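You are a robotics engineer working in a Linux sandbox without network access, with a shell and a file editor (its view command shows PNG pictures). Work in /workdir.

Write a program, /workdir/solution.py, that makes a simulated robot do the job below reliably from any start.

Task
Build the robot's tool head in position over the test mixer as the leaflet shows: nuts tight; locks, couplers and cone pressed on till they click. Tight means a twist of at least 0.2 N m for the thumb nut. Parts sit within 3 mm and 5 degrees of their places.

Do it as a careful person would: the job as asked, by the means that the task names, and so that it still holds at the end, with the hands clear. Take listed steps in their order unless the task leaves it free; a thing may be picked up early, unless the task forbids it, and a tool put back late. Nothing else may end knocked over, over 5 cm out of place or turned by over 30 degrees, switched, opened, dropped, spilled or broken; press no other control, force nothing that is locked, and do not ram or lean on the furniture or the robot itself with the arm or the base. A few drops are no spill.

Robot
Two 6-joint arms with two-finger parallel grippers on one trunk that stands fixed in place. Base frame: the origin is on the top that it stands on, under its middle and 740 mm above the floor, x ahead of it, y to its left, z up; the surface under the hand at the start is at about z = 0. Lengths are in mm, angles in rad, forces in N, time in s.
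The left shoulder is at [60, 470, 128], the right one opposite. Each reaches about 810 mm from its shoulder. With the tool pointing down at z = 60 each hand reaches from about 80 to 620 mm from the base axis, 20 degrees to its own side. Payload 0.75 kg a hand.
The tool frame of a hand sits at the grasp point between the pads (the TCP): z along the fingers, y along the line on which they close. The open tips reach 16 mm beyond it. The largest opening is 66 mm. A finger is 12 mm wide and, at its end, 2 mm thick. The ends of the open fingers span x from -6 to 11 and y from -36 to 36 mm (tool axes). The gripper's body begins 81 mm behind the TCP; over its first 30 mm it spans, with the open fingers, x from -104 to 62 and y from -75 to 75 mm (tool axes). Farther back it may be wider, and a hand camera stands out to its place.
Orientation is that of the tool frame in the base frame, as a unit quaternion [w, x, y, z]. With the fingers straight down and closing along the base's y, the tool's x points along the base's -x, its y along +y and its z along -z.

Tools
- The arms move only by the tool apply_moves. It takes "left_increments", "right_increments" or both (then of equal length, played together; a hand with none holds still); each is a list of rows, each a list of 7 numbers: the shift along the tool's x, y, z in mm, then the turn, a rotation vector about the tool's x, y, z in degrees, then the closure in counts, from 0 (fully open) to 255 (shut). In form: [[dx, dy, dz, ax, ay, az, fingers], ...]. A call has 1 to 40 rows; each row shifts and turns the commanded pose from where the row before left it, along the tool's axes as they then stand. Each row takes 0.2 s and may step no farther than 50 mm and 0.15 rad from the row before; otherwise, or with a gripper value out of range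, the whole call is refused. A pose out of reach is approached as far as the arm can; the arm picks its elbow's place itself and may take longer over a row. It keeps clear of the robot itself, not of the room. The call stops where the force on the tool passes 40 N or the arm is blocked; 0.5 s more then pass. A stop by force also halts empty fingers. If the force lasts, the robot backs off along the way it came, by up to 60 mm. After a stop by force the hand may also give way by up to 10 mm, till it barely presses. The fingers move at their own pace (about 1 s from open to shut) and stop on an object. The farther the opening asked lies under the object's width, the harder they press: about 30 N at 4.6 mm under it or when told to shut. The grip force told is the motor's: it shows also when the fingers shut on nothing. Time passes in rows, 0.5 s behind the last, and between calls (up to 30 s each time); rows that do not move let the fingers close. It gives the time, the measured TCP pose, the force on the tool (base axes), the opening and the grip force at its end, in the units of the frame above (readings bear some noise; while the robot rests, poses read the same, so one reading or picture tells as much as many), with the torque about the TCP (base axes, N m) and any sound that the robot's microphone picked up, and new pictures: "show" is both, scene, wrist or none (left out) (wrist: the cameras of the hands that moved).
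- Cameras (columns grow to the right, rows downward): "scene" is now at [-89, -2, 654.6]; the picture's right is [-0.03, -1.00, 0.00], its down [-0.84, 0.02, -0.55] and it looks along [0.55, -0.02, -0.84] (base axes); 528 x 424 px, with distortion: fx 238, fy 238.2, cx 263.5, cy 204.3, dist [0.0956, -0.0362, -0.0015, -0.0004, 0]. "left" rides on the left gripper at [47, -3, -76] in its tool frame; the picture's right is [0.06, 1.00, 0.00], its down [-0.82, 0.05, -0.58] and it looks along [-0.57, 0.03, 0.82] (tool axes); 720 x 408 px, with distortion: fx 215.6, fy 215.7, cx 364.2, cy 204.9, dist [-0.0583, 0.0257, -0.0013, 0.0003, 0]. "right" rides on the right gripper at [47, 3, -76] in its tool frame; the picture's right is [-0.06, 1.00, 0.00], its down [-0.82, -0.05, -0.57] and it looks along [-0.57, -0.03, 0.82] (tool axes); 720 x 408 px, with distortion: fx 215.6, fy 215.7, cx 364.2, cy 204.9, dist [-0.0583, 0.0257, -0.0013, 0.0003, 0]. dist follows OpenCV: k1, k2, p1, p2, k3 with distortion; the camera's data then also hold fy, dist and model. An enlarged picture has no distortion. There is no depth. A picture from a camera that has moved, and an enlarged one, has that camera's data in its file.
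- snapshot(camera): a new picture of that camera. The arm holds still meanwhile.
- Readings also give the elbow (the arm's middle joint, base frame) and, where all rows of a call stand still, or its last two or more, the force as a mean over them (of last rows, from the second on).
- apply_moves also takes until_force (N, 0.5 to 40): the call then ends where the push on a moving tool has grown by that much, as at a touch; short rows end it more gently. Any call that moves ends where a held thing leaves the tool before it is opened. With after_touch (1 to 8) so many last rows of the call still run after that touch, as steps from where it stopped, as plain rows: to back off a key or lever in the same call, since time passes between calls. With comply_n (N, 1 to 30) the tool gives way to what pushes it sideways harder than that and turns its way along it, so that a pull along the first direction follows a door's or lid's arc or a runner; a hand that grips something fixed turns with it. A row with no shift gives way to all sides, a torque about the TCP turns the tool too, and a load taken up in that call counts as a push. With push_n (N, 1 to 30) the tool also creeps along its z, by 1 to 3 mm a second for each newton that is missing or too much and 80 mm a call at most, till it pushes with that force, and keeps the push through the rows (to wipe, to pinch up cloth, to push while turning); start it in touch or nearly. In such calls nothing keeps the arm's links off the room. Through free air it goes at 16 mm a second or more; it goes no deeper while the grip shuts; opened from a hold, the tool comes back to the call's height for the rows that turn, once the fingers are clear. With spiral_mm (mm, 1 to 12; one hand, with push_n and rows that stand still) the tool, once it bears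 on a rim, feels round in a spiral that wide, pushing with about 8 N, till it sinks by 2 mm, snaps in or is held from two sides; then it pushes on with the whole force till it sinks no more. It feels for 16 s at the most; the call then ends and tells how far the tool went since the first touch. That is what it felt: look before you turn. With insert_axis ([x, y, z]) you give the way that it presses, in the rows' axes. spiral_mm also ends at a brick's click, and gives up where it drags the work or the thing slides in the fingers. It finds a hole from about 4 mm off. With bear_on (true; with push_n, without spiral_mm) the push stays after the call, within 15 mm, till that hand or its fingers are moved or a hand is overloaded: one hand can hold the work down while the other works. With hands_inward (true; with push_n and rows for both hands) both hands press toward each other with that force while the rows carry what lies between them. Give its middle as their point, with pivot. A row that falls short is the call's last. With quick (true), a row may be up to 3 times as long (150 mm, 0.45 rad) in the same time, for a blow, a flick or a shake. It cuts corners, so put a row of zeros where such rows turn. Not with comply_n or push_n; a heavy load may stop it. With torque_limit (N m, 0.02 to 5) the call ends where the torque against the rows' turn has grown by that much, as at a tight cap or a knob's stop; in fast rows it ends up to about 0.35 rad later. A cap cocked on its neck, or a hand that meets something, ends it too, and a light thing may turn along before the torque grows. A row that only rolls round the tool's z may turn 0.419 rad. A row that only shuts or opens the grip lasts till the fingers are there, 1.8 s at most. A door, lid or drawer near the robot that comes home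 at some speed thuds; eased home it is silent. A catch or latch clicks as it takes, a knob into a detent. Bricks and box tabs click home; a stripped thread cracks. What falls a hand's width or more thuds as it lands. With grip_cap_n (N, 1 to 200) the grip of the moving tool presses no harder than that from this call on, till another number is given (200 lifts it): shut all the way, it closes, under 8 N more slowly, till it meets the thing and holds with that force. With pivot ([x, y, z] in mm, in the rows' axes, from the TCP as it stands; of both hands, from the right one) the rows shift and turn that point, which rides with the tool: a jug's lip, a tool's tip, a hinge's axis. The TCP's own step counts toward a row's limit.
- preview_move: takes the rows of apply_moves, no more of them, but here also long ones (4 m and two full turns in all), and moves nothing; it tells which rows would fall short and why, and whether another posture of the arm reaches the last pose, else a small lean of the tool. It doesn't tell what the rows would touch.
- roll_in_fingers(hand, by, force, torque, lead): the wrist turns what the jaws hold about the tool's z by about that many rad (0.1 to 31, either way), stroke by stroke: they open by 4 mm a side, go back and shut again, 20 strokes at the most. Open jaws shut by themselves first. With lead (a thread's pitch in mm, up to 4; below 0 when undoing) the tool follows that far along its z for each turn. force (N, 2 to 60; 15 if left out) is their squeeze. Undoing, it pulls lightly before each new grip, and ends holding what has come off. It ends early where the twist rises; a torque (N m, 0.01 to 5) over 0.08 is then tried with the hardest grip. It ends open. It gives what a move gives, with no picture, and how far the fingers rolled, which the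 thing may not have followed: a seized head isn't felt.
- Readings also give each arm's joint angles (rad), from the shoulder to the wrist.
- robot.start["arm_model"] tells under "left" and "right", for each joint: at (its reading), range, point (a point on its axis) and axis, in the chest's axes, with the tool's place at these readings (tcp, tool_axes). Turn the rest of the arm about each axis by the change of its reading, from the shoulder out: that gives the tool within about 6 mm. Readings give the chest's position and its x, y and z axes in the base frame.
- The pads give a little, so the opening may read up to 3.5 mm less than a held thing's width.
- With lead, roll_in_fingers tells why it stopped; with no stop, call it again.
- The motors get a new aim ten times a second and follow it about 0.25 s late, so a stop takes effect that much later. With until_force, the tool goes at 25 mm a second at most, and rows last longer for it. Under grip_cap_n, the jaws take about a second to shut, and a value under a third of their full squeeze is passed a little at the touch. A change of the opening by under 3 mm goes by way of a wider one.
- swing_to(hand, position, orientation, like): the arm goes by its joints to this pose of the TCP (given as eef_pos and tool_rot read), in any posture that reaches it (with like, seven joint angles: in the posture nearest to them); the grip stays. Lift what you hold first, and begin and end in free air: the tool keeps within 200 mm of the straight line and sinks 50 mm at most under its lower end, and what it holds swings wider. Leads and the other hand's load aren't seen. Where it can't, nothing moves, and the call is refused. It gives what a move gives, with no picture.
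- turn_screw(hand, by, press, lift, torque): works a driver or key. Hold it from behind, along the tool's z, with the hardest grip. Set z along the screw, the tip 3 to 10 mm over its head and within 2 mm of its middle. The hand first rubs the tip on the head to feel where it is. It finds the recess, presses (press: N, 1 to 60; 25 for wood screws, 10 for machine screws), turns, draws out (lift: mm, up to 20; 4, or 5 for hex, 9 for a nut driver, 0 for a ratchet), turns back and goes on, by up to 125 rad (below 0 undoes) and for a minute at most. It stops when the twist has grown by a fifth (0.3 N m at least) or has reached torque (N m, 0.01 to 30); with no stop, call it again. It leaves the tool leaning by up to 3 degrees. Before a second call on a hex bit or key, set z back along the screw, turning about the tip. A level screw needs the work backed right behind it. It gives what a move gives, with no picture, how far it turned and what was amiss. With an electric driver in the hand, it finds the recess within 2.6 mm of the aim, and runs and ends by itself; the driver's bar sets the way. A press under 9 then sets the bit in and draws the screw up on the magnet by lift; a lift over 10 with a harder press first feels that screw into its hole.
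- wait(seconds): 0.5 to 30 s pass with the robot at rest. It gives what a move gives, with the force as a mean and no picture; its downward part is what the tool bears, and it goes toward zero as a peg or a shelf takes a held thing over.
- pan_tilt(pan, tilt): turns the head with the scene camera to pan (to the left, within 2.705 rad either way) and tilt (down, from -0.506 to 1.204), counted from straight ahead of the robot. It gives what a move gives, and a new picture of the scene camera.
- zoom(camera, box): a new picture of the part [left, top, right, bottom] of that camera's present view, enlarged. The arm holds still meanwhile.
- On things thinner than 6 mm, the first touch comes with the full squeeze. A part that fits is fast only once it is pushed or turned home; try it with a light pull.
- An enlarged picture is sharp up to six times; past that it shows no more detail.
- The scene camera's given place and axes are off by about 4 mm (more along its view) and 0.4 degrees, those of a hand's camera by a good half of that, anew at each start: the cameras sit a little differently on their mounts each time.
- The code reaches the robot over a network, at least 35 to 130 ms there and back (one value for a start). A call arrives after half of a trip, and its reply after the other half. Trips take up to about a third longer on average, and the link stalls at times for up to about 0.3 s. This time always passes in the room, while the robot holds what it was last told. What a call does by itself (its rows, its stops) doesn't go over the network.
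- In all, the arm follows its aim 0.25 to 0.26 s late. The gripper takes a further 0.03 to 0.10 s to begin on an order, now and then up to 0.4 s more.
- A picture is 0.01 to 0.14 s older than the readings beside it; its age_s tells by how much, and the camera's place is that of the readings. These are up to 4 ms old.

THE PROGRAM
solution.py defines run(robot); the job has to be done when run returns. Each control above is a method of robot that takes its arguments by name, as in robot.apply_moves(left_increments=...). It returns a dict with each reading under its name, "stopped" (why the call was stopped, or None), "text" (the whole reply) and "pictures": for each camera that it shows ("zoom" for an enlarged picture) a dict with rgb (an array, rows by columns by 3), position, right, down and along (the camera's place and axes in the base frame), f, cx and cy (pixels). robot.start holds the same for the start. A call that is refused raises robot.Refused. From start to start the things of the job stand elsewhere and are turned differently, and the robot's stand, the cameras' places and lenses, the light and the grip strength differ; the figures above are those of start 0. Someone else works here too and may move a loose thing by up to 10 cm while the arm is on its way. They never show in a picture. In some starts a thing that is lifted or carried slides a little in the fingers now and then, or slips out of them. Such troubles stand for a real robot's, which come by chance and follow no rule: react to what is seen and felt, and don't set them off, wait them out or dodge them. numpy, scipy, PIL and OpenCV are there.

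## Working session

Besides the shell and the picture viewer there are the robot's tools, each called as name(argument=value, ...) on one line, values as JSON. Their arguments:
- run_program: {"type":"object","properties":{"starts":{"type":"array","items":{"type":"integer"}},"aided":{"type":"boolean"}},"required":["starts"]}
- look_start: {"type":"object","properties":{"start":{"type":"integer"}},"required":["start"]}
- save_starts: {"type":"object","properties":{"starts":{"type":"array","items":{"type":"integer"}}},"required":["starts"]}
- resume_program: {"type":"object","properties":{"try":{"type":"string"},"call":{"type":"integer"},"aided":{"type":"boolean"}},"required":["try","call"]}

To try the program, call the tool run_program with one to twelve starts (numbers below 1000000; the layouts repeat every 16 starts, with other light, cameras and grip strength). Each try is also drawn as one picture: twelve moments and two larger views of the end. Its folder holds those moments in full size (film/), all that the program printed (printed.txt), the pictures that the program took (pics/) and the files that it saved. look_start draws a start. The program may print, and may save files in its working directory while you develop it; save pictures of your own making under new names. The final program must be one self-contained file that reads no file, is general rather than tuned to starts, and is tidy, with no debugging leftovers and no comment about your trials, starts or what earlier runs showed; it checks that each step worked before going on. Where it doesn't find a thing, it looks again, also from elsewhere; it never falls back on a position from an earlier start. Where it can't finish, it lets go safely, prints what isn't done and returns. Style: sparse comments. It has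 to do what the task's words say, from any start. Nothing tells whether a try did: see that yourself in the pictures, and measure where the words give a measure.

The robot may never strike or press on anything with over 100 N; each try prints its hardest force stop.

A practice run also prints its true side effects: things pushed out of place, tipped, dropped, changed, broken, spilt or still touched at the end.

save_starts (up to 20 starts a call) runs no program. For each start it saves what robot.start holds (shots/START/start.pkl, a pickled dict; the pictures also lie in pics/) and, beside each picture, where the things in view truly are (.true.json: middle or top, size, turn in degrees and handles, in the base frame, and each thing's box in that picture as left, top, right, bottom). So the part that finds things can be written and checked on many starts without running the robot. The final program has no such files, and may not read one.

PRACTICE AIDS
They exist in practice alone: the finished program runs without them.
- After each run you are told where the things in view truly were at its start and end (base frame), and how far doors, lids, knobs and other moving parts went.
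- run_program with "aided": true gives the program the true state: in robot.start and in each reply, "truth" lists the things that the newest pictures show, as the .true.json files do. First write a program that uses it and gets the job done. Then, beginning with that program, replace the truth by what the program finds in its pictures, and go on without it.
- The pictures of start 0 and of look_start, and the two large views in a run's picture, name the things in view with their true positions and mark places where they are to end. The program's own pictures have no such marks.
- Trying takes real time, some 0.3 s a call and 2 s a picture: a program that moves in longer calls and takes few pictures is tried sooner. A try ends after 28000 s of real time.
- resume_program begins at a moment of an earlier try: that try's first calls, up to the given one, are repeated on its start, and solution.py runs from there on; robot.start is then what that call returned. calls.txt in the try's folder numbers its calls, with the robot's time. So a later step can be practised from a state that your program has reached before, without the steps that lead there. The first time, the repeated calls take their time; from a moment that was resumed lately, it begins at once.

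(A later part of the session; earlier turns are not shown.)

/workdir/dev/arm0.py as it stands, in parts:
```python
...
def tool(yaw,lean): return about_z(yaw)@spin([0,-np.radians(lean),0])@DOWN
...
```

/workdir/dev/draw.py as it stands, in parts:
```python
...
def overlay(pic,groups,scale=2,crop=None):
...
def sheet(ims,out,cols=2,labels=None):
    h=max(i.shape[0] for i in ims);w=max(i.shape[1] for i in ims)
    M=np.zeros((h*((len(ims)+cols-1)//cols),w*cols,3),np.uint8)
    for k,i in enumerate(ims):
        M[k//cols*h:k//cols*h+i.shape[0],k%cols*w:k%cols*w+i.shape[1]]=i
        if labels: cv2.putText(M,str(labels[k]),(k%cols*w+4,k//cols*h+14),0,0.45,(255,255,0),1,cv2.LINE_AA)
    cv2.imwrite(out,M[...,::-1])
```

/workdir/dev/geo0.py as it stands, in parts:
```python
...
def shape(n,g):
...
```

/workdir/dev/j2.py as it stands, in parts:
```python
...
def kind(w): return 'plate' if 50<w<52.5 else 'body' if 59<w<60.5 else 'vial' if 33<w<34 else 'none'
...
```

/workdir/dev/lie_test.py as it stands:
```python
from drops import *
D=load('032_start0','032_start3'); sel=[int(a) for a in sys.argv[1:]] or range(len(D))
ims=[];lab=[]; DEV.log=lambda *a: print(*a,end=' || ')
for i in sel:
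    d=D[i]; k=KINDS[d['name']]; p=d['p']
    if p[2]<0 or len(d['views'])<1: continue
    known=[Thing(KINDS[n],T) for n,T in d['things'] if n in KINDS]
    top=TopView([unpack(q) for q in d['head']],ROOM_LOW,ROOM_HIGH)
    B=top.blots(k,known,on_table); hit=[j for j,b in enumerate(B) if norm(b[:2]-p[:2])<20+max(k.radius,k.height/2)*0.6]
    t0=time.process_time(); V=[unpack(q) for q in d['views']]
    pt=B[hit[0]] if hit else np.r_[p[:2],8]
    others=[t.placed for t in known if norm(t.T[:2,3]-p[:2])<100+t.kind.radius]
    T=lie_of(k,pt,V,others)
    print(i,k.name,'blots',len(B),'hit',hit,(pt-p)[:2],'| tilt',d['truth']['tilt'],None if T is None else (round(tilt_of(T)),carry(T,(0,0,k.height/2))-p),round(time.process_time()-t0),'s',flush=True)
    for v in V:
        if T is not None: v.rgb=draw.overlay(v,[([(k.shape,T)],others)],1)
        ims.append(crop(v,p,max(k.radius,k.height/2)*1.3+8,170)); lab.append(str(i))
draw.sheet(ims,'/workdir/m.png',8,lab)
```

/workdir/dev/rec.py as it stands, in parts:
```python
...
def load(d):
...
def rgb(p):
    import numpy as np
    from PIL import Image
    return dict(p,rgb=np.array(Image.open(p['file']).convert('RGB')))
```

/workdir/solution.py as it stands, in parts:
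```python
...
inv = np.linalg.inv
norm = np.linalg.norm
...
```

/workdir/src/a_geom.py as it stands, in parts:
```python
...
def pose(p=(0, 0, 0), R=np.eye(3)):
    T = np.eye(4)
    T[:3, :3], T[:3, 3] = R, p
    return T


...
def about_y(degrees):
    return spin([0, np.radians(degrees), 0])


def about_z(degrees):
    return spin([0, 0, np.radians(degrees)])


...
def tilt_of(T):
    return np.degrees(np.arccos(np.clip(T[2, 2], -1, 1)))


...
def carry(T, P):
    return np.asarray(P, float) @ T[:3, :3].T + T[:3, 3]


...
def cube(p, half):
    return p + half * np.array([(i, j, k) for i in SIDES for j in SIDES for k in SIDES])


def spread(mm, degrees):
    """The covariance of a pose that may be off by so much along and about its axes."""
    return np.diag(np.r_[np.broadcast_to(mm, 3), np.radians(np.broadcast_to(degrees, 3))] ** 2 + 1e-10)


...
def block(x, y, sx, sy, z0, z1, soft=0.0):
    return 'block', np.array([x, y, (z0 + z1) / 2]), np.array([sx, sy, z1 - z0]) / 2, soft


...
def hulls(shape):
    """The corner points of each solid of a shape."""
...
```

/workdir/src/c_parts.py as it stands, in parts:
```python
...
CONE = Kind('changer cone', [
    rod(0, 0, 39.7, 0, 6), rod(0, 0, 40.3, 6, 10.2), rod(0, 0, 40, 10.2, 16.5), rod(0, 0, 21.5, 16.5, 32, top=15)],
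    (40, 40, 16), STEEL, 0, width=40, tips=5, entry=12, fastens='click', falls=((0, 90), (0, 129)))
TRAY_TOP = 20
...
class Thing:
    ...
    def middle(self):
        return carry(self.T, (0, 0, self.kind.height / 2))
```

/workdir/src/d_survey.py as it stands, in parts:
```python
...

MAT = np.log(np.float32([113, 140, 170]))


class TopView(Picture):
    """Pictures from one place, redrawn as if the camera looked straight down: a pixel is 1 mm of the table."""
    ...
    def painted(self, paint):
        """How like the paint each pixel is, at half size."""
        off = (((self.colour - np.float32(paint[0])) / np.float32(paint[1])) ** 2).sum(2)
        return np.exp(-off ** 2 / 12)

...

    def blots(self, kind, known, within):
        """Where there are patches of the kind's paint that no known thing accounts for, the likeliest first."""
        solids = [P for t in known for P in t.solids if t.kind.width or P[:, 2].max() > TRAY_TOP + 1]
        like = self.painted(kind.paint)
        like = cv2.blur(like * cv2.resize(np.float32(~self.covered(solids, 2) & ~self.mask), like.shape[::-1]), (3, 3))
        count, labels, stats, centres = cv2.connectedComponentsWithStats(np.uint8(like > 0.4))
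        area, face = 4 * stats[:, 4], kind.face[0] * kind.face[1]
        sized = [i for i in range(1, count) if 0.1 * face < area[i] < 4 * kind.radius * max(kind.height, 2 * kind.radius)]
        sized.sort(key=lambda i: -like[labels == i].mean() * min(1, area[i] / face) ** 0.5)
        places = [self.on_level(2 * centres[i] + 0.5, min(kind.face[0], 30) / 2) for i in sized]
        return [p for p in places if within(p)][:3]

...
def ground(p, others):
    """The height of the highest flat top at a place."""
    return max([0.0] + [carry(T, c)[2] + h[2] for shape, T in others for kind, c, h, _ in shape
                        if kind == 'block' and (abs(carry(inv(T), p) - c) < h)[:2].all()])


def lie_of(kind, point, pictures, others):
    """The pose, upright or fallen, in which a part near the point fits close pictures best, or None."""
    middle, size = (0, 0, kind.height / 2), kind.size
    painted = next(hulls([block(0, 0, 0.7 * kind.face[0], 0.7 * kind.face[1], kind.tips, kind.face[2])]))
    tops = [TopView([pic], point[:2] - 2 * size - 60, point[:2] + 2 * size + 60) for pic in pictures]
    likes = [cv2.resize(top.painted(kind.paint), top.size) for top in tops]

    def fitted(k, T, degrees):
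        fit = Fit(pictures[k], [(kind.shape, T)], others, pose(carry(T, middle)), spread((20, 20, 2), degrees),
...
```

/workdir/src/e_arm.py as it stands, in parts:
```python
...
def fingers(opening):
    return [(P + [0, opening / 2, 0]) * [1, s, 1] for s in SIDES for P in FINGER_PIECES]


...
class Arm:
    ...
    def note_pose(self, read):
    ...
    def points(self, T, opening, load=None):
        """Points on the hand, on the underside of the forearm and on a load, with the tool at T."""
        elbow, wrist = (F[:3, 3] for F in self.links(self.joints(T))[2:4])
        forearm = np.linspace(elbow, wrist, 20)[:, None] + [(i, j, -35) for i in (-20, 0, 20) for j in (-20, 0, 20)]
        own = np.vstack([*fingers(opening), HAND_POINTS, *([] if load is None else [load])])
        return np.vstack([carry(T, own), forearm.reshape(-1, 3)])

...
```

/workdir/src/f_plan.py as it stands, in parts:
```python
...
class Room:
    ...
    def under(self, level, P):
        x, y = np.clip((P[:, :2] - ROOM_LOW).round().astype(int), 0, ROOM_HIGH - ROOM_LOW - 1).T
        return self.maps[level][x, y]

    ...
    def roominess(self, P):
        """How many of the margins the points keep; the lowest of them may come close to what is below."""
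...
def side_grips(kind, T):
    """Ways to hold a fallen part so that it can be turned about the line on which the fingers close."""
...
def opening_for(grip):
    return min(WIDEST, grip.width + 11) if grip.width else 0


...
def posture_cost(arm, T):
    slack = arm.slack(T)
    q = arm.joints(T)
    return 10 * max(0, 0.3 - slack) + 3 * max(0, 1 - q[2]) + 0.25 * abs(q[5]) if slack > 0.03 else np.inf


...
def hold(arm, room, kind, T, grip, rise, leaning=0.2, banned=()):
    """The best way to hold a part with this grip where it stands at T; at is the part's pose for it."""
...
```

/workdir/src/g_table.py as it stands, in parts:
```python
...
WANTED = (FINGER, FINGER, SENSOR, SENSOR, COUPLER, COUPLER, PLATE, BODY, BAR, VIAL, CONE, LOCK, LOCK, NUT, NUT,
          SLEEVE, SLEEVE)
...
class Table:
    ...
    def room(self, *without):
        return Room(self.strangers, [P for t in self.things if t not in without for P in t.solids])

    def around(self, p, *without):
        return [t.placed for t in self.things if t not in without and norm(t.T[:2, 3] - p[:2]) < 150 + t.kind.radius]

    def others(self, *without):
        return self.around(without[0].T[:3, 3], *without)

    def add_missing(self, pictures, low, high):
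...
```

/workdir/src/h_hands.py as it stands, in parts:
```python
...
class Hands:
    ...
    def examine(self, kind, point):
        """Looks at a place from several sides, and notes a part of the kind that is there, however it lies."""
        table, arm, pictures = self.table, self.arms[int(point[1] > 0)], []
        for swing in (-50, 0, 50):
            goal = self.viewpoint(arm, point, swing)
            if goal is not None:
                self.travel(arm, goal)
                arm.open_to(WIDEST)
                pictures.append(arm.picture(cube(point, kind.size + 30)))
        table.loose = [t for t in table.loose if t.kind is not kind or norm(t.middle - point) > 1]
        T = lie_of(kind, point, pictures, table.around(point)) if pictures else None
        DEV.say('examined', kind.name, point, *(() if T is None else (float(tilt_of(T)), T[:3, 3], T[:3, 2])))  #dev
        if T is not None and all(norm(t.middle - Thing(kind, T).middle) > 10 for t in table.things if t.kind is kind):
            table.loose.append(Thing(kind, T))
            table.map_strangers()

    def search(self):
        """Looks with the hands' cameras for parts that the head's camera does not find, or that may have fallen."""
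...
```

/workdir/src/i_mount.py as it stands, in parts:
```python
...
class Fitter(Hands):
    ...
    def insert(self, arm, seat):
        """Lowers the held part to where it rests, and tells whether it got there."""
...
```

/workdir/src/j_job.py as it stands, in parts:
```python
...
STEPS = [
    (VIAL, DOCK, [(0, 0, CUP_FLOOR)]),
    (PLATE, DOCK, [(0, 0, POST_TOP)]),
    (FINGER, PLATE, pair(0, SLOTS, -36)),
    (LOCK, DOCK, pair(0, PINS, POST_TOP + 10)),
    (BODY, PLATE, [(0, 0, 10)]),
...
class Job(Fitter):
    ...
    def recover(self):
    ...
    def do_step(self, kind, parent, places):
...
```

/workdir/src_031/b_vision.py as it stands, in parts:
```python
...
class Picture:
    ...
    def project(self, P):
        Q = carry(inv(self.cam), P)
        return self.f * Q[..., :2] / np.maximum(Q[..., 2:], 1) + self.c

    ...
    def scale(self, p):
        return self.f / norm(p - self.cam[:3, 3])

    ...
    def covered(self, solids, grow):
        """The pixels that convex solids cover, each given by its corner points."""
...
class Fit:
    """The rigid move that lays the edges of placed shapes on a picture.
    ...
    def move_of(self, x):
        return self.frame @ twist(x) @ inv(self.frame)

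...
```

```bash
cd /workdir/dev; cat mc.py | head -30; cat > replay.py <<'E'
"""Replays a run's replies from a saved state on; snapshots in the log are skipped."""
import os; os.environ['OMP_NUM_THREADS']=os.environ['OPENBLAS_NUM_THREADS']='1'
import sys,pickle,time; sys.path[:0]=['/workdir/dev','/workdir/src']
import rec,draw,j_job
from j_job import *
np.set_printoptions(precision=1,suppress=True,linewidth=200)
class End(Exception): pass
class Replay:
    Refused=type('Refused',(Exception,),{})
    def __init__(s,run):
        s.L=rec.load('/workdir/runs/'+run); s.n=0; s.until=1e9
        s.start=dict(s.L[0][2],pictures={c:rec.rgb(p) for c,p in s.L[0][2]['pictures'].items()})
    def __getattr__(s,name):
        def call(**kw):
            s.n+=1
            while s.L[s.n][0]=='snapshot' and name!='snapshot': s.n+=1
            if s.n>s.until or s.L[s.n][0]!=name: raise End(f'{s.n} {name} vs {s.L[s.n][0]}')
            r=s.L[s.n][2]
            return dict(r,pictures={c:rec.rgb(p) if c=='zoom' else p for c,p in r['pictures'].items()})
        return call
def job_at(run,k):
    r=Replay(run); j=Job(r)
    class Count: n=0
    DEV.robot=Count; DEV.G=vars(j_job); DEV.load(j,f'/workdir/runs/{run}/state_{k}.pkl',vars(j_job)); r.n=Count.n; DEV.robot=None
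    return j,r
def picture_at(j,r,n):
    """The picture of call n, with the camera's place by the arm's model of the saved state."""
    name,kw,reply=r.L[n]; pic=Picture(rec.rgb(reply['pictures']['zoom']))
    if kw['camera']=='scene': return pic
    arm=j.arms[kw['camera']=='left']; arm.note_pose(pic.cam@inv(arm.given_mount)); pic.cam=arm.tool@arm.mount
    pic.mask=pic.covered([carry(arm.tool,P[P[:,2]>-62]) for P in fingers(66)],0.012*pic.f)
    return pic
E
cat > t11.py <<'E'
from replay import *
j,r=job_at('035_start6',10)
def say(*a): print(r.n,*a)
DEV.say=say
t=j.table
try: j.do_step(*STEPS[10])
except Trouble as e: print(e)
j.search=lambda: None
j.recover()
cone=Thing(CONE,pose((0,0,0)))
r.until=773
try: Hands.search(j)
except End as e: print(e)
pickle.dump([(x.kind.name,x.T) for x in t.things],open('/tmp/th.pkl','wb'))
cone=[x for x in t.loose if x.kind is CONE][0]; room=t.room(cone)
print(cone.T)
for arm,g in product(j.arms[:1],side_grips(CONE,cone.T)):
    W=cone.T@g.T; P=arm.points(W,opening_for(g))
    print(round(180-tilt_of(W)),W[:3,2],'post',round(posture_cost(arm,W),1),'roomy',room.roominess(P),'cost',hold(arm,room,CONE,cone.T,g,40,0.05).cost, 'under',room.under(0,P[P[:,2]<30]).max())
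cv2.imwrite('/workdir/m.png',np.uint8(np.clip(room.maps[0]*3,0,255))[::-1,::-1])
E
export MALLOC_TRIM_THRESHOLD_=1000000000 MALLOC_MMAP_THRESHOLD_=1000000000; time python3 t11.py
```

```text
"""python3 dev/mc.py N LAYOUT...: how often a moved part has no plan"""
import os; os.environ['OMP_NUM_THREADS']=os.environ['OPENBLAS_NUM_THREADS']='1'
import sys,time,glob,pickle; sys.path[:0]=['/workdir/dev','/workdir/src']
import rec
import j_job
from j_job import *
np.set_printoptions(linewidth=200,suppress=True,precision=0)
RUN={0:'028_start0',1:'031_start17',2:'022_start2',3:'028_start3',4:'028_start4',5:'028_start5',6:'031_start22',7:'028_start7',13:'031_start29',**{k:f'031_start{k}' for k in(8,9,10,11,12,14,15)}}
class R: pass
def make(run,k=0):
    r=R(); r.start=rec.load('/workdir/runs/011_start0')[0][2]; r.start['pictures']={c:rec.rgb(p) for c,p in r.start['pictures'].items()}
    j=Job(r); DEV.load(j,f'/workdir/runs/{run}/state_{k}.pkl',j_job.__dict__); return j
def main(N,s):
    rng=np.random.default_rng(s); j=make(RUN[s]); t=j.table; out=[]; t0=time.time(); bad=[]; n=[0]
    def trial(thing,seat):
        T0=thing.T; room=t.room(thing); foot=skin(thing.kind.shape); k=0
        while k<N:
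            a=rng.uniform(0,7); thing.T=pose(T0[:3,3]+rng.uniform(50,100)*np.array([np.cos(a),np.sin(a),0]),about_z(rng.uniform(-30,30))@T0[:3,:3])
            if room.under(2,carry(thing.T,foot)).any() or not on_table(thing.T[:2,3]): k+=0.05; continue
            k+=1; n[0]+=1
            if not t.can_pick(j.arms,thing): bad.append((s,thing.kind.name,thing.T[:2,3].round().tolist(),round(yaw_of(thing.T)),len(t.built)))
        thing.T=T0
    def can_pick(arms,thing):
        room=t.room(thing); kind=thing.kind
        return any(hold(arm,room,kind,thing.T,g,max(40,thing.caught+6)).cost<np.inf for g in [*grips(kind),*(peg_grips() if kind is BAR else [])] for arm in arms)
    t.can_pick=can_pick
    def pick(thing,way):
        arm=way.arm
        if not thing.kind.sunk: trial(thing,None)
        arm.tool=arm.rest; arm.opening=opening_for(thing.kind)
744 carry changer cone right 1.6150276171929916 [ 407.1 -408.7   -0. ] [289.1 -93.4 166. ] lean 0.0
752 gripped changer cone 39.2
the changer cone slipped from the fingers
773 examined changer cone [ 422.8 -393.5   15. ] 129.0 [ 415.5 -383.4   26. ] [-0.1 -0.8 -0.6]
775 apply_moves vs apply_moves
[[   0.1    1.    -0.1  415.5]
 [   0.6   -0.1   -0.8 -383.4]
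 [  -0.8    0.    -0.6   26. ]
 [   0.     0.     0.     1. ]]
0 [ 0. -0. -1.] post 0.5 roomy 0 cost inf under 0.0
20 [-0.  -0.3 -0.9] post 0.6 roomy 0 cost inf under 0.0
45 [-0.1 -0.7 -0.7] post 0.6 roomy 0 cost inf under 0.0
50 [-0.1 -0.8 -0.6] post 0.6 roomy 0 cost inf under 0.0
55 [-0.1 -0.8 -0.6] post 0.6 roomy 0 cost inf under 0.0
20 [ 0.   0.3 -0.9] post 0.3 roomy 0 cost inf under 0.0
35 [ 0.1  0.6 -0.8] post 0.3 roomy 0 cost inf under 0.0
40 [ 0.1  0.6 -0.8] post 0.2 roomy 0 cost inf under 0.0
0 [ 0. -0. -1.] post 0.3 roomy 0 cost inf under 0.0
20 [ 0.   0.3 -0.9] post 0.4 roomy 0 cost inf under 0.0
45 [ 0.1  0.7 -0.7] post 0.6 roomy 0 cost inf under 0.0
50 [ 0.1  0.8 -0.6] post 0.6 roomy 0 cost inf under 0.0
55 [ 0.1  0.8 -0.6] post 0.6 roomy 0 cost inf under 0.0
20 [-0.  -0.3 -0.9] post 0.2 roomy 0 cost inf under 0.0
35 [-0.1 -0.6 -0.8] post 0.2 roomy 0 cost inf under 0.0
40 [-0.1 -0.6 -0.8] post 0.2 roomy 0 cost inf under 0.0
real	0m16.015s
user	0m14.806s
sys	0m1.112s
```

```bash
cd /workdir/dev; cat >> t11.py <<'E'
g=next(side_grips(CONE,cone.T)); W=cone.T@g.T; P=j.arms[0].points(W,opening_for(g))
bad=P[room.under(0,P)+np.minimum(2,0.25*(P[:,2]-P[:,2].min()))-0.5>P[:,2]]; print(len(bad),bad[:5],room.under(0,bad[:5]),P[:,2].min(),W)
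E
export MALLOC_TRIM_THRESHOLD_=1000000000 MALLOC_MMAP_THRESHOLD_=1000000000; python3 t11.py | tail -12
```

```text
55 [ 0.1  0.8 -0.6] post 0.6 roomy 0 cost inf under 0.0
20 [-0.  -0.3 -0.9] post 0.2 roomy 0 cost inf under 0.0
35 [-0.1 -0.6 -0.8] post 0.2 roomy 0 cost inf under 0.0
40 [-0.1 -0.6 -0.8] post 0.2 roomy 0 cost inf under 0.0
52 [[ 477.7 -423.5  136.4]
 [ 486.5 -424.5  136.4]
 [ 477.7 -423.5  128.4]
 [ 486.5 -424.5  128.4]
 [ 477.7 -423.5  120.4]] [281.5 277.7 281.5 277.7 281.5] 15.358983118498795 [[   0.1    1.     0.   414.3]
 [   1.    -0.1   -0.  -394.5]
 [  -0.     0.    -1.    31.4]
 [   0.     0.     0.     1. ]]
```

View /workdir/m.png

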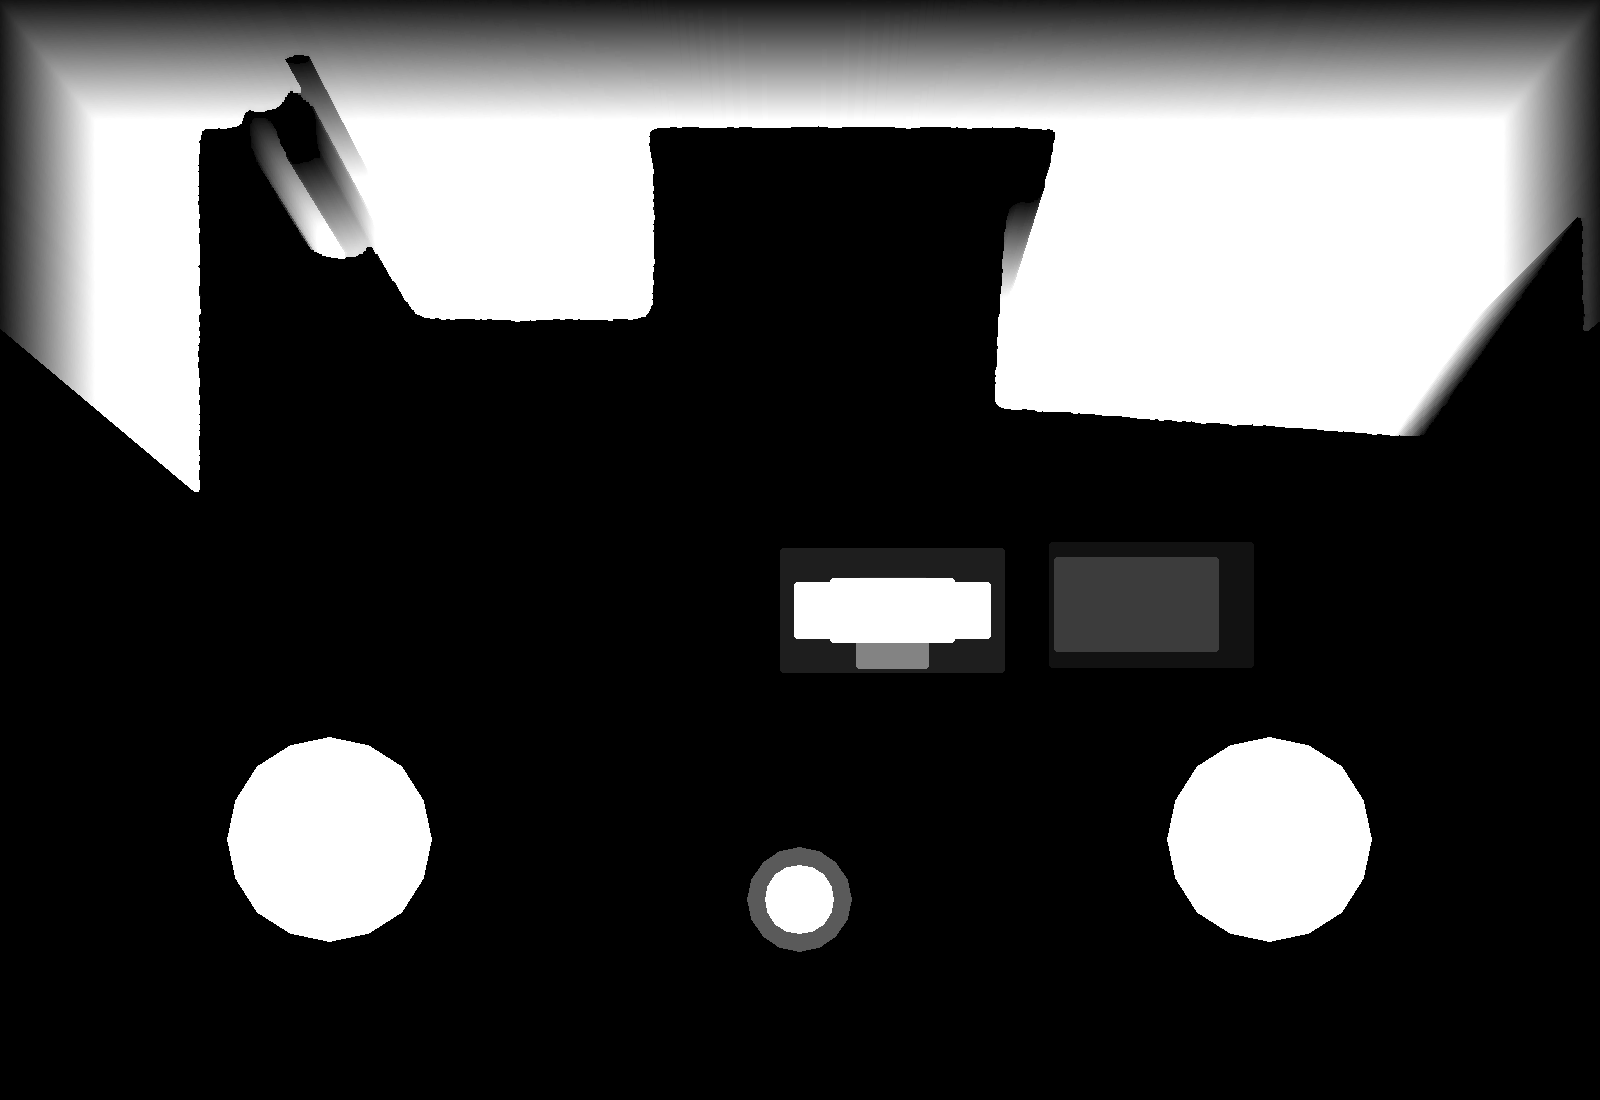

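View /workdir/runs/035_start6/film.png

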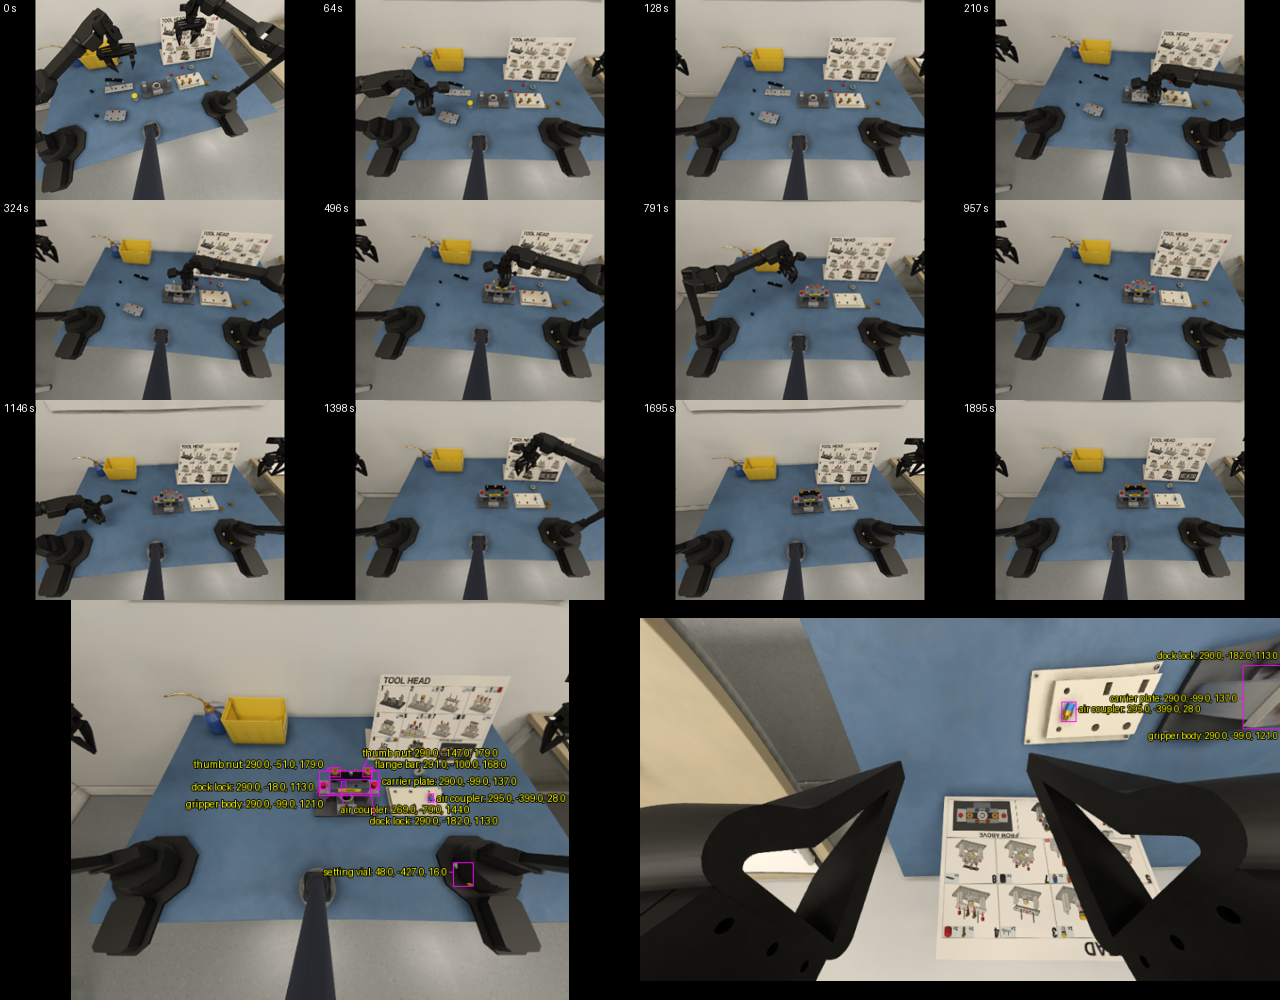

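```bash
cd /workdir; python3 - <<'E'
import json,glob
seen=set()
for f in sorted(glob.glob('shots/*/pics/*scene*.true.json'))+sorted(glob.glob('shots/*/*scene*.true.json')):
    d=json.load(open(f)); d=d['things'] if isinstance(d,dict) else d
    for t in d:
        if 'leaflet' in t['name']: print(f.split('/')[1],{k:v for k,v in t.items() if k not in('name','box')})
E
python3 - <<'E'
import pickle,sys
sys.path.insert(0,'/workdir/dev'); import rec
seen={}
for run in('035_start6','035_start0','035_start2'):
  for n,kw,r in rec.load('/workdir/runs/'+run):
    tr=r.get('truth') or []
    for t in (tr['things'] if isinstance(tr,dict) else tr):
        if any(w in t['name'] for w in('leaflet','bin','can','mixer','tray')): seen[run,t['name']]={k:v for k,v in t.items() if k not in('name','box')}
for k,v in seen.items(): print(k,v)
E
```

```text
('035_start0', 'tool head leaflet') {'centre': [587.0, -425.0, 133.0], 'size': [420.0, 193.0, 265.0], 'yaw': -79.0, 'tilt': 0, 'foot_top_z': [0.0, 265.0]}
('035_start0', 'parts bin') {'centre': [660.0, 310.0, 63.0], 'size': [150.0, 235.0, 125.0], 'yaw': 0.0, 'tilt': 0, 'foot_top_z': [0.0, 125.0], 'handles': [[660.0, 196.0, 65.0]]}
('035_start0', 'oil can') {'centre': [670.0, 530.0, 93.0], 'size': [186.0, 78.0, 186.0], 'yaw': -70.0, 'tilt': 0, 'foot_top_z': [0.0, 186.0], 'handles': [[701.0, 444.0, 60.0]]}
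('035_start2', 'parts bin') {'centre': [660.0, 260.0, 63.0], 'size': [150.0, 235.0, 125.0], 'yaw': 0.0, 'tilt': 0, 'foot_top_z': [0.0, 125.0], 'handles': [[660.0, 146.0, 65.0]]}
('035_start2', 'tool head leaflet') {'centre': [611.0, -455.0, 133.0], 'size': [420.0, 193.0, 265.0], 'yaw': -97.0, 'tilt': 0, 'foot_top_z': [0.0, 265.0]}
```

```bash
cd /workdir; python3 - <<'E'
p='src/d_survey.py'; s=open(p).read()
a=s.index('def lie_of(')
s=s[:a]+'''class Inspection:
    """Close pictures of a part from several sides, from which to tell how it lies."""

    SLACK = spread(2, 1)

    def __init__(self, kind, point, pictures, others):
        self.kind, self.point, self.pictures, self.others = kind, point, pictures, others
        self.centre = 0, 0, kind.height / 2
        self.painted = next(hulls([block(0, 0, 0.7 * kind.face[0], 0.7 * kind.face[1], kind.tips, kind.face[2])]))
        self.tops = [TopView([pic], point[:2] - 2 * kind.size - 60, point[:2] + 2 * kind.size + 60) for pic in pictures]
        self.likes = [cv2.resize(top.painted(kind.paint), top.size) for top in self.tops]

    def fits(self, T, prior, search):
        """For each picture, the part's best pose near T."""
        frame, found = pose(carry(T, self.centre)), []
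        for pic, top, like in zip(self.pictures, self.tops, self.likes):
            fit = Fit(pic, [(self.kind.shape, T)], self.others, frame, prior, search, reach=1 + 0.06 * search)
            on_paint = top.covered([carry(fit.move @ T, self.painted)], 0)
            paint = like[on_paint].sum() / (on_paint.sum() + 1)
            found.append(Match(max(0.0, fit.score - 0.45) * fit.count ** 0.5 * min(paint, 0.3), fit.move @ T, fit))
        return found

    def agreed(self, T, prior):
        """The pose near T on which the pictures agree."""
        for search in (20 + 0.5 * self.kind.size, 6):
            matches, stiffness, pull = self.fits(T, prior + self.SLACK, search), inv(prior), np.zeros(6)
            for fit in (m.fit for m in matches if m.merit > 0.4 * max(m.merit for m in matches)):
                told = inv(fit.cov) - fit.stiffness
                trust = inv(np.eye(6) + told @ self.SLACK)
                stiffness, pull = stiffness + trust @ told, pull + trust @ inv(fit.cov) @ fit.x
            T = matches[0].fit.move_of(np.linalg.solve(stiffness, pull)) @ T
        merits = sorted(m.merit for m in self.fits(T, 2 * self.SLACK, 5))
        return Match(sum(merits) * (merits[-2:][0] > 0.3), T, None)

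    def lie(self):
        """The part's pose, upright, fallen or leaning on something, or None."""
        kind, search, lies = self.kind, 20 + 0.5 * self.kind.size, []
        feet = {ground(p, self.others) for p in cube(self.point, kind.size)}
        for rest in kind.rests:
            yaws = range(0, 360, 12 if kind.size > 50 else 20) if kind.ways or abs(rest[2, 2]) < 0.9 else (0,)
            for foot in feet:
                guesses = [pose((*self.point[:2], foot), about_z(yaw)) @ rest for yaw in yaws]
                found = [m for T in guesses for m in self.fits(T, spread((20, 20, 0), (0, 0, 8)), search)]
                found = [self.agreed(m.T, spread((20, 20, 0), (0, 0, 3))) for m in sorted(found, key=lambda m: -m.merit)[:4]]
                lies.append(best := max(found, key=lambda m: m.merit))
                DEV.log('   lie', kind.name, f'{tilt_of(rest):.0f}', foot, best.merit)  #dev
                if feet != {0}:
                    leaning = self.agreed(best.T, spread(10, 12))
                    lies.append(leaning._replace(merit=0.8 * leaning.merit))
                    DEV.log('      leaning', f'{tilt_of(leaning.T):.0f}', leaning.T[2, 3] - rest[2, 3], leaning.merit)  #dev
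        merit, T, _ = max(lies, key=lambda m: m.merit)
        if merit and not kind.ways:
            T = pose(T[:3, 3], about_z(np.degrees(np.arctan2(T[1, 2], T[0, 2]))) @ about_y(tilt_of(T)))
        return T if merit else None
'''
s=s.replace("MAT = np.log(np.float32([113, 140, 170]))\n","MAT = np.log(np.float32([113, 140, 170]))\nMatch = namedtuple('Match', 'merit T fit')\n")
open(p,'w').write(s)
p='src/h_hands.py'; s=open(p).read()
s=s.replace("T = lie_of(kind, point, pictures, table.around(point)) if pictures else None","T = Inspection(kind, point, pictures, table.around(point)).lie() if pictures else None")
open(p,'w').write(s)
E
cat > dev/lie2.py <<'E'
"""lie2.py RUN:call ... : repeats 'examined' lines of runs offline"""
from replay import *
import glob
KINDS={k.name:k for k in WANTED}
ims=[];lab=[]
def crop(pic,p,half,px):
    uv=pic.project(p); h=half*pic.scale(p); M=np.array([[px/2/h,0,px/2-uv[0]*px/2/h],[0,px/2/h,px/2-uv[1]*px/2/h]])
    return cv2.warpAffine(pic.rgb,M,(px,px))
verbose='-v' in sys.argv
for a in sys.argv[1:]:
    if a=='-v': continue
    run,call=a.split(':'); call=int(call); lines=open(f'/workdir/runs/{run}/dev.txt').read().split('\n')
    i=next(i for i,l in enumerate(lines) if l.startswith(f'[{call}] ## examined'))
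    k=int([l for l in lines[:i] if '## STATE' in l][-1].split()[3]); j,r=job_at(run,k)
    kind=next(v for n,v in KINDS.items() if n in lines[i]); pt=np.array(re.findall(r'\[([^\]]*)\]',lines[i])[1].split(),float)
    truth=[l.split('truth')[1] for l in lines[i+1:i+3] if 'truth' in l]
    ns=[n for n in range(call-7,call+1) if r.L[n][0]=='zoom' and r.L[n][1]['camera']!='scene'][-3:]
    V=[picture_at(j,r,n) for n in ns]; t=j.table
    t.loose=[x for x in t.loose if x.kind is not kind or kind.sunk and norm(x.middle[:2]-pt[:2])>45]
    DEV.log=(lambda *a: print(*[f'{x:.2f}' if isinstance(x,float) else x for x in a],end=' |')) if verbose else lambda *a: None
    t0=time.process_time(); others=t.around(pt); T=Inspection(kind,pt,V,others).lie()
    print('\n' if verbose else '',a,kind.name,None if T is None else (round(tilt_of(T)),carry(T,(0,0,kind.height/2))),'truth',truth,round(time.process_time()-t0),'s',flush=True)
    for v in V:
        if T is not None: v.rgb=draw.overlay(v,[([(kind.shape,T)],others)],1)
        ims.append(crop(v,pt,kind.size*1.3+18,190)); lab.append(str(call))
draw.sheet(ims,'/workdir/m.png',6,lab)
E
cd dev; export MALLOC_TRIM_THRESHOLD_=1000000000 MALLOC_MMAP_THRESHOLD_=1000000000; python3 lie2.py -v 035_start2:166 035_start0:135 035_start6:345 035_start2:855 035_start2:496 035_start6:773 2>&1 | sed 's/  */ /g; s/lie [a-z]* [a-z]* //g' | cut -c1-900
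```

```text
 0 0.00 0.00 | leaning 4 2.66 0.96 | 0 20.00 0.00 | leaning 2 8.54 0.00 | 86 0.00 2.15 | leaning 85 6.04 2.05 | 86 20.00 1.84 | leaning 85 43.24 1.59 | 82 0.00 1.82 | leaning 97 19.46 2.91 | 82 20.00 1.16 | leaning 80 16.48 1.01 | 180 0.00 0.00 | leaning 176 2.34 0.00 | 180 20.00 0.00 | leaning 175 6.99 0.00 |
 035_start2:166 gripper finger (97, array([ 234.3, -338.8, 23.7])) truth [' [265.0, -285.0, 35.0] 0', ' [233.0, -339.0, 23.0] 109'] 33 s
 0 20.00 0.00 | leaning 15 10.30 2.30 | 86 20.00 0.00 | leaning 86 14.35 0.00 | 82 20.00 0.00 | leaning 73 -14.60 0.00 | 180 20.00 0.00 | leaning 171 21.66 0.00 |
 035_start0:135 gripper finger (15, array([ 263.1, -292.6, 37.8])) truth [' [265.0, -235.0, 35.0] 0', ' [265.0, -296.0, 37.0] 17'] 18 s
 0 20.00 3.53 | leaning 1 19.13 3.49 | 90 20.00 2.66 | leaning 97 23.68 2.32 | 180 20.00 1.16 | leaning 176 12.22 1.10 |
 035_start6:345 air coupler (0, array([ 262.7, -397.9, 33.4])) truth [' [265.0, -405.0, 26.0] 0', ' [295.0, -399.0, 28.0] 95'] 7 s
 0 0.00 0.00 | leaning 0 -0.00 0.00 | 0 10.00 0.00 | leaning 0 10.00 0.00 | 0 104.00 0.00 | leaning 0 104.00 0.00 | 90 0.00 0.00 | leaning 90 -11.62 0.00 | 90 10.00 0.00 | leaning 95 13.95 0.00 | 90 104.00 0.00 | leaning 90 104.00 0.00 | 129 0.00 1.15 | leaning 123 -0.24 1.21 | 129 10.00 0.00 | leaning 127 2.15 0.00 | 129 104.00 0.00 | leaning 140 100.33 0.00 |
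 035_start2:855 changer cone (129, array([ 259.9, -115.4, 15.9])) truth [] 45 s
 0 0.00 0.00 | 90 0.00 3.09 | 180 0.00 0.00 |
 035_start2:496 air coupler (90, array([ 323. , -509. , 7.5])) truth [' [318.0, -511.0, 8.0] 90'] 5 s
 0 0.00 0.00 | 90 0.00 0.00 | 129 0.00 4.38 |
 035_start6:773 changer cone (129, array([ 414.5, -395.7, 15.9])) truth [] 13 s
```

View /workdir/m.png

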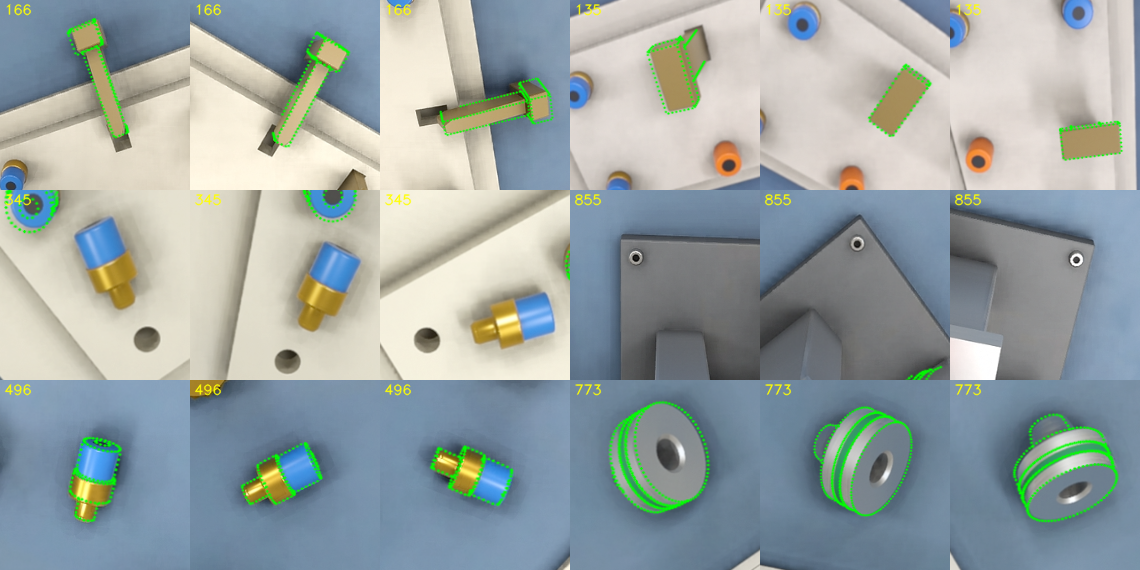

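```bash
cd /workdir; python3 - <<'E'
def sub(p,a,b,n=1):
    s=open('src/'+p).read(); assert s.count(a)>=1,(p,a); open('src/'+p,'w').write(s.replace(a,b))
sub('d_survey.py','''    def __init__(self, kind, point, pictures, others):
        self.kind, self.point, self.pictures, self.others = kind, point, pictures, others
        self.centre = 0, 0, kind.height / 2
''','''    def __init__(self, kind, point, pictures, known):
        self.kind, self.point, self.pictures = kind, point, pictures
        self.centre, self.others = (0, 0, kind.height / 2), [t.placed for t in known]
''')
sub('d_survey.py','''        self.likes = [cv2.resize(top.painted(kind.paint), top.size) for top in self.tops]
''','''        self.likes = [cv2.resize(top.painted(kind.paint), top.size) * top.unexplained(known) for top in self.tops]
''')
sub('d_survey.py','''    def blots(self, kind, known, within):
        """Where there are patches of the kind's paint that no known thing accounts for, the likeliest first."""
        solids = [P for t in known for P in t.solids if t.kind.width or P[:, 2].max() > TRAY_TOP + 1]
        like = self.painted(kind.paint)
        like = cv2.blur(like * cv2.resize(np.float32(~self.covered(solids, 2) & ~self.mask), like.shape[::-1]), (3, 3))
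''','''    def unexplained(self, known):
        """The pixels that show no known thing, or only one so low that a part may lie on it."""
        solids = [P for t in known for P in t.solids if t.kind.width or P[:, 2].max() > TRAY_TOP + 1]
        return np.float32(~self.covered(solids, 2) & ~self.mask)

    def blots(self, kind, known, within):
        """Where there are patches of the kind's paint that no known thing accounts for, the likeliest first."""
        like = self.painted(kind.paint)
        like = cv2.blur(like * cv2.resize(self.unexplained(known), like.shape[::-1]), (3, 3))
''')
sub('d_survey.py','''        return Match(sum(merits) * (merits[-2:][0] > 0.3), T, None)
''','''        near = norm(carry(T, self.centre)[:2] - self.point[:2]) < self.kind.size + 25
        return Match(sum(merits) * (near and merits[-2:][0] > 0.3), T, None)
''')
sub('d_survey.py',"feet = {ground(p, self.others) for p in cube(self.point, kind.size)}","feet = {ground(p, self.others) for p in (self.point, *cube(self.point, kind.size))}")
sub('d_survey.py',"            for foot in feet:\n","            for foot in sorted(feet)[:3]:\n")
sub('h_hands.py',"T = Inspection(kind, point, pictures, table.around(point)).lie() if pictures else None","T = Inspection(kind, point, pictures, table.around(point)).lie() if pictures else None")
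sub('g_table.py','''        return [t.placed for t in self.things if t not in without and norm(t.T[:2, 3] - p[:2]) < 150 + t.kind.radius]

    def others(self, *without):
        return self.around(without[0].T[:3, 3], *without)
''','''        return [t for t in self.things if norm(t.T[:2, 3] - p[:2]) < 150 + t.kind.radius]

    def others(self, *without):
        return [t.placed for t in self.around(without[0].T[:3, 3]) if t not in without]
''')
sub('g_table.py',"def around(self, p, *without):","def around(self, p):")
E
cd dev; sed -i 's/norm(x.middle\[:2\]-pt\[:2\])>45/norm(x.middle[:2]-pt[:2])>28/; s/draw.overlay(v,\[(\[(kind.shape,T)\],others)\],1)/draw.overlay(v,[([(kind.shape,T)],[o.placed for o in others])],1)/' lie2.py
sed -i 's/T=lie_of(k,pt,V,others)/T=Inspection(k,pt,V,[t for t in known if norm(t.T[:2,3]-p[:2])<100+t.kind.radius]).lie()/; s/DEV.log=lambda \*a: print(\*a,end=. || .)/DEV.log=lambda *a: None/' lie_test.py
export MALLOC_TRIM_THRESHOLD_=1000000000 MALLOC_MMAP_THRESHOLD_=1000000000; (python3 lie2.py 035_start2:166 035_start0:135 035_start6:345 035_start2:855 035_start2:756 035_start2:675 035_start2:382 035_start2:521 035_start2:253 035_start2:228 035_start0:480 035_start0:1044 035_start0:1199 035_start9:97 035_start6:667 2>&1 | sed 's/  */ /g' | cut -c1-200 > o1.txt &  python3 lie_test.py 2>&1 | sed 's/  */ /g' | cut -c1-200 > o2.txt; wait); cat o1.txt o2.txt
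```

```text
 035_start2:166 gripper finger (97, array([ 234.7, -339.1, 24.9])) truth [' [265.0, -285.0, 35.0] 0', ' [233.0, -339.0, 23.0] 109'] 50 s
 035_start0:135 gripper finger (17, array([ 264.8, -292.6, 42.2])) truth [' [265.0, -235.0, 35.0] 0', ' [265.0, -296.0, 37.0] 17'] 39 s
 035_start6:345 air coupler (90, array([ 293.6, -391.6, 27.5])) truth [' [265.0, -405.0, 26.0] 0', ' [295.0, -399.0, 28.0] 95'] 9 s
 035_start2:855 changer cone None truth [] 47 s
 035_start2:756 thumb nut (0, array([ 370.7, -549.8, 6.8])) truth [' [363.0, -553.0, 7.0] 0'] 7 s
 035_start2:675 flange bar (0, array([370.3, 128.8, 10. ])) truth [' [371.0, 128.0, 10.0] 0'] 23 s
 035_start2:382 gripper body (0, array([153.8, 133. , 17. ])) truth [' [154.0, 133.0, 17.0] 0'] 50 s
 035_start2:521 air coupler (0, array([ 410.8, -375.5, 13.4])) truth [' [407.0, -378.0, 14.0] 0'] 5 s
 035_start2:253 gripper finger (0, array([ 187.2, -149.3, 28.5])) truth [' [185.0, -149.0, 29.0] 0'] 15 s
 035_start2:228 gripper finger (82, array([ 148. , -174.3, 11.7])) truth [' [145.0, -174.0, 12.0] 83'] 16 s
 035_start0:480 dock lock (0, array([ 383.1, -137.1, 8.9])) truth [' [386.0, -142.0, 9.0] 0'] 5 s
 035_start0:1044 spacer sleeve (0, array([344.9, 199.7, 9.9])) truth [' [349.0, 195.0, 10.0] 0'] 4 s
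 035_start0:1199 thumb nut (0, array([ 323.3, -502.8, 6.8])) truth [' [325.0, -507.0, 7.0] 0'] 7 s
 035_start9:97 spacer sleeve (90, array([307.6, 378.8, 8.8])) truth [' [308.0, 383.0, 8.0] 90'] 4 s
 035_start6:667 thumb nut (0, array([ 272.8, -475.7, 6.8])) truth [' [274.0, -484.0, 7.0] 0', ' [239.0, -473.0, 7.0] 0'] 5 s
0 carrier plate blots 3 hit [0] [ 19. -16.3] | tilt 0 None 12 s
1 setting vial blots 1 hit [0] [-26.1 2. ] | tilt 87 (87, array([-2.4, 4.2, 1.1])) 5 s
3 gripper finger blots 3 hit [0] [-3.6 1.8] | tilt 86 (86, array([-1.2, 5.1, -0.2])) 10 s
4 thumb nut blots 2 hit [0] [-5.7 6.1] | tilt 180 (180, array([-3.4, 4.7, -0.2])) 5 s
5 thumb nut blots 3 hit [2] [ 5.6 -7.6] | tilt 90 (90, array([-3.2, 5.2, -1. ])) 5 s
6 dock lock blots 1 hit [0] [-1. 4.2] | tilt 0 (0, array([-4. , 4.2, -0.1])) 3 s
7 dock lock blots 2 hit [1] [-3.7 4.7] | tilt 90 (90, array([-3.4, 4.7, -0.1])) 3 s
8 air coupler blots 1 hit [0] [-5.7 -2.6] | tilt 90 (90, array([-3.1, 4.1, -0.5])) 4 s
9 finger sensor blots 2 hit [0] [ 0.6 12.9] | tilt 90 None 3 s
10 finger sensor blots 3 hit [1] [-7.5 4.4] | tilt 90 (90, array([-3.5, 6.7, -0. ])) 8 s
11 carrier plate blots 3 hit [0] [-6.7 -5.1] | tilt 0 (0, array([-4.7, -0.1, 0. ])) 30 s
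12 flange bar blots 3 hit [0] [-9.6 5.3] | tilt 122 (180, array([-7.1, 4.9, 1. ])) 18 s
13 gripper finger blots 3 hit [0] [-16.6 8.5] | tilt 86 (86, array([-5.9, 3. , -0.2])) 10 s
14 gripper finger blots 3 hit [1] [-5.9 0.7] | tilt 86 (86, array([-4.5, 1. , -0.2])) 26 s
16 thumb nut blots 3 hit [2] [ 0.3 -1.5] | tilt 90 (90, array([-4.8, -0.2, 5.9])) 10 s
17 dock lock blots 2 hit [0] [-5.8 -0.8] | tilt 87 (90, array([-5.4, 0.7, -0.1])) 3 s
18 dock lock blots 3 hit [1] [-2.6 1.4] | tilt 87 (90, array([-6.8, 3.7, -0.1])) 1 s
19 spacer sleeve blots 3 hit [0] [-5.4 -2.3] | tilt 180 (0, array([-5.6, 1.6, -0.1])) 3 s
20 spacer sleeve blots 3 hit [1] [-6.2 -2.6] | tilt 90 (90, array([-5.1, 1.5, 0.8])) 3 s
21 air coupler blots 1 hit [0] [ 9.2 -5.1] | tilt 82 (90, array([-5.6, 0.1, 5.5])) 8 s
22 air coupler blots 2 hit [0] [13. 0.9] | tilt 95 None 3 s
23 finger sensor blots 3 hit [0] [-1.2 6.4] | tilt 90 (90, array([-5.5, 4. , 0. ])) 11 s
24 finger sensor blots 3 hit [1] [-9.5 -0.7] | tilt 90 (90, array([-5.2, 1.2, 0. ])) 8 s
```

```bash
cd /workdir/dev; export MALLOC_TRIM_THRESHOLD_=1000000000 MALLOC_MMAP_THRESHOLD_=1000000000; sed "s/DEV.log=lambda \*a: None/DEV.log=lambda *a: print(*[f'{x:.2f}' if isinstance(x,float) else x for x in a[2:]],end=' |')/" lie_test.py > lie_v.py; sed -i 's/^    T=Inspection/    print("views",len(V),end=" "); T=Inspection/' lie_v.py; python3 lie_v.py 0 9 12 22 | cut -c1-600
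```

```text
views 2 0 0.00 0.00 |90 0.00 0.00 |107 0.00 0.00 |0 carrier plate blots 3 hit [0] [ 19.  -16.3] | tilt 0 None 12 s
views 2 0 0.00 0.00 |90 0.00 0.00 |180 0.00 0.00 |9 finger sensor blots 2 hit [0] [ 0.6 12.9] | tilt 90 None 3 s
views 2 0 0.00 1.49 |90 0.00 1.04 |120 0.00 1.93 |180 0.00 2.11 |12 flange bar blots 3 hit [0] [-9.6  5.3] | tilt 122 (180, array([-7.1,  4.9,  1. ])) 15 s
views 2 0 0.00 0.00 |90 0.00 0.00 |180 0.00 0.00 |22 air coupler blots 2 hit [0] [13.   0.9] | tilt 95 None 3 s
```

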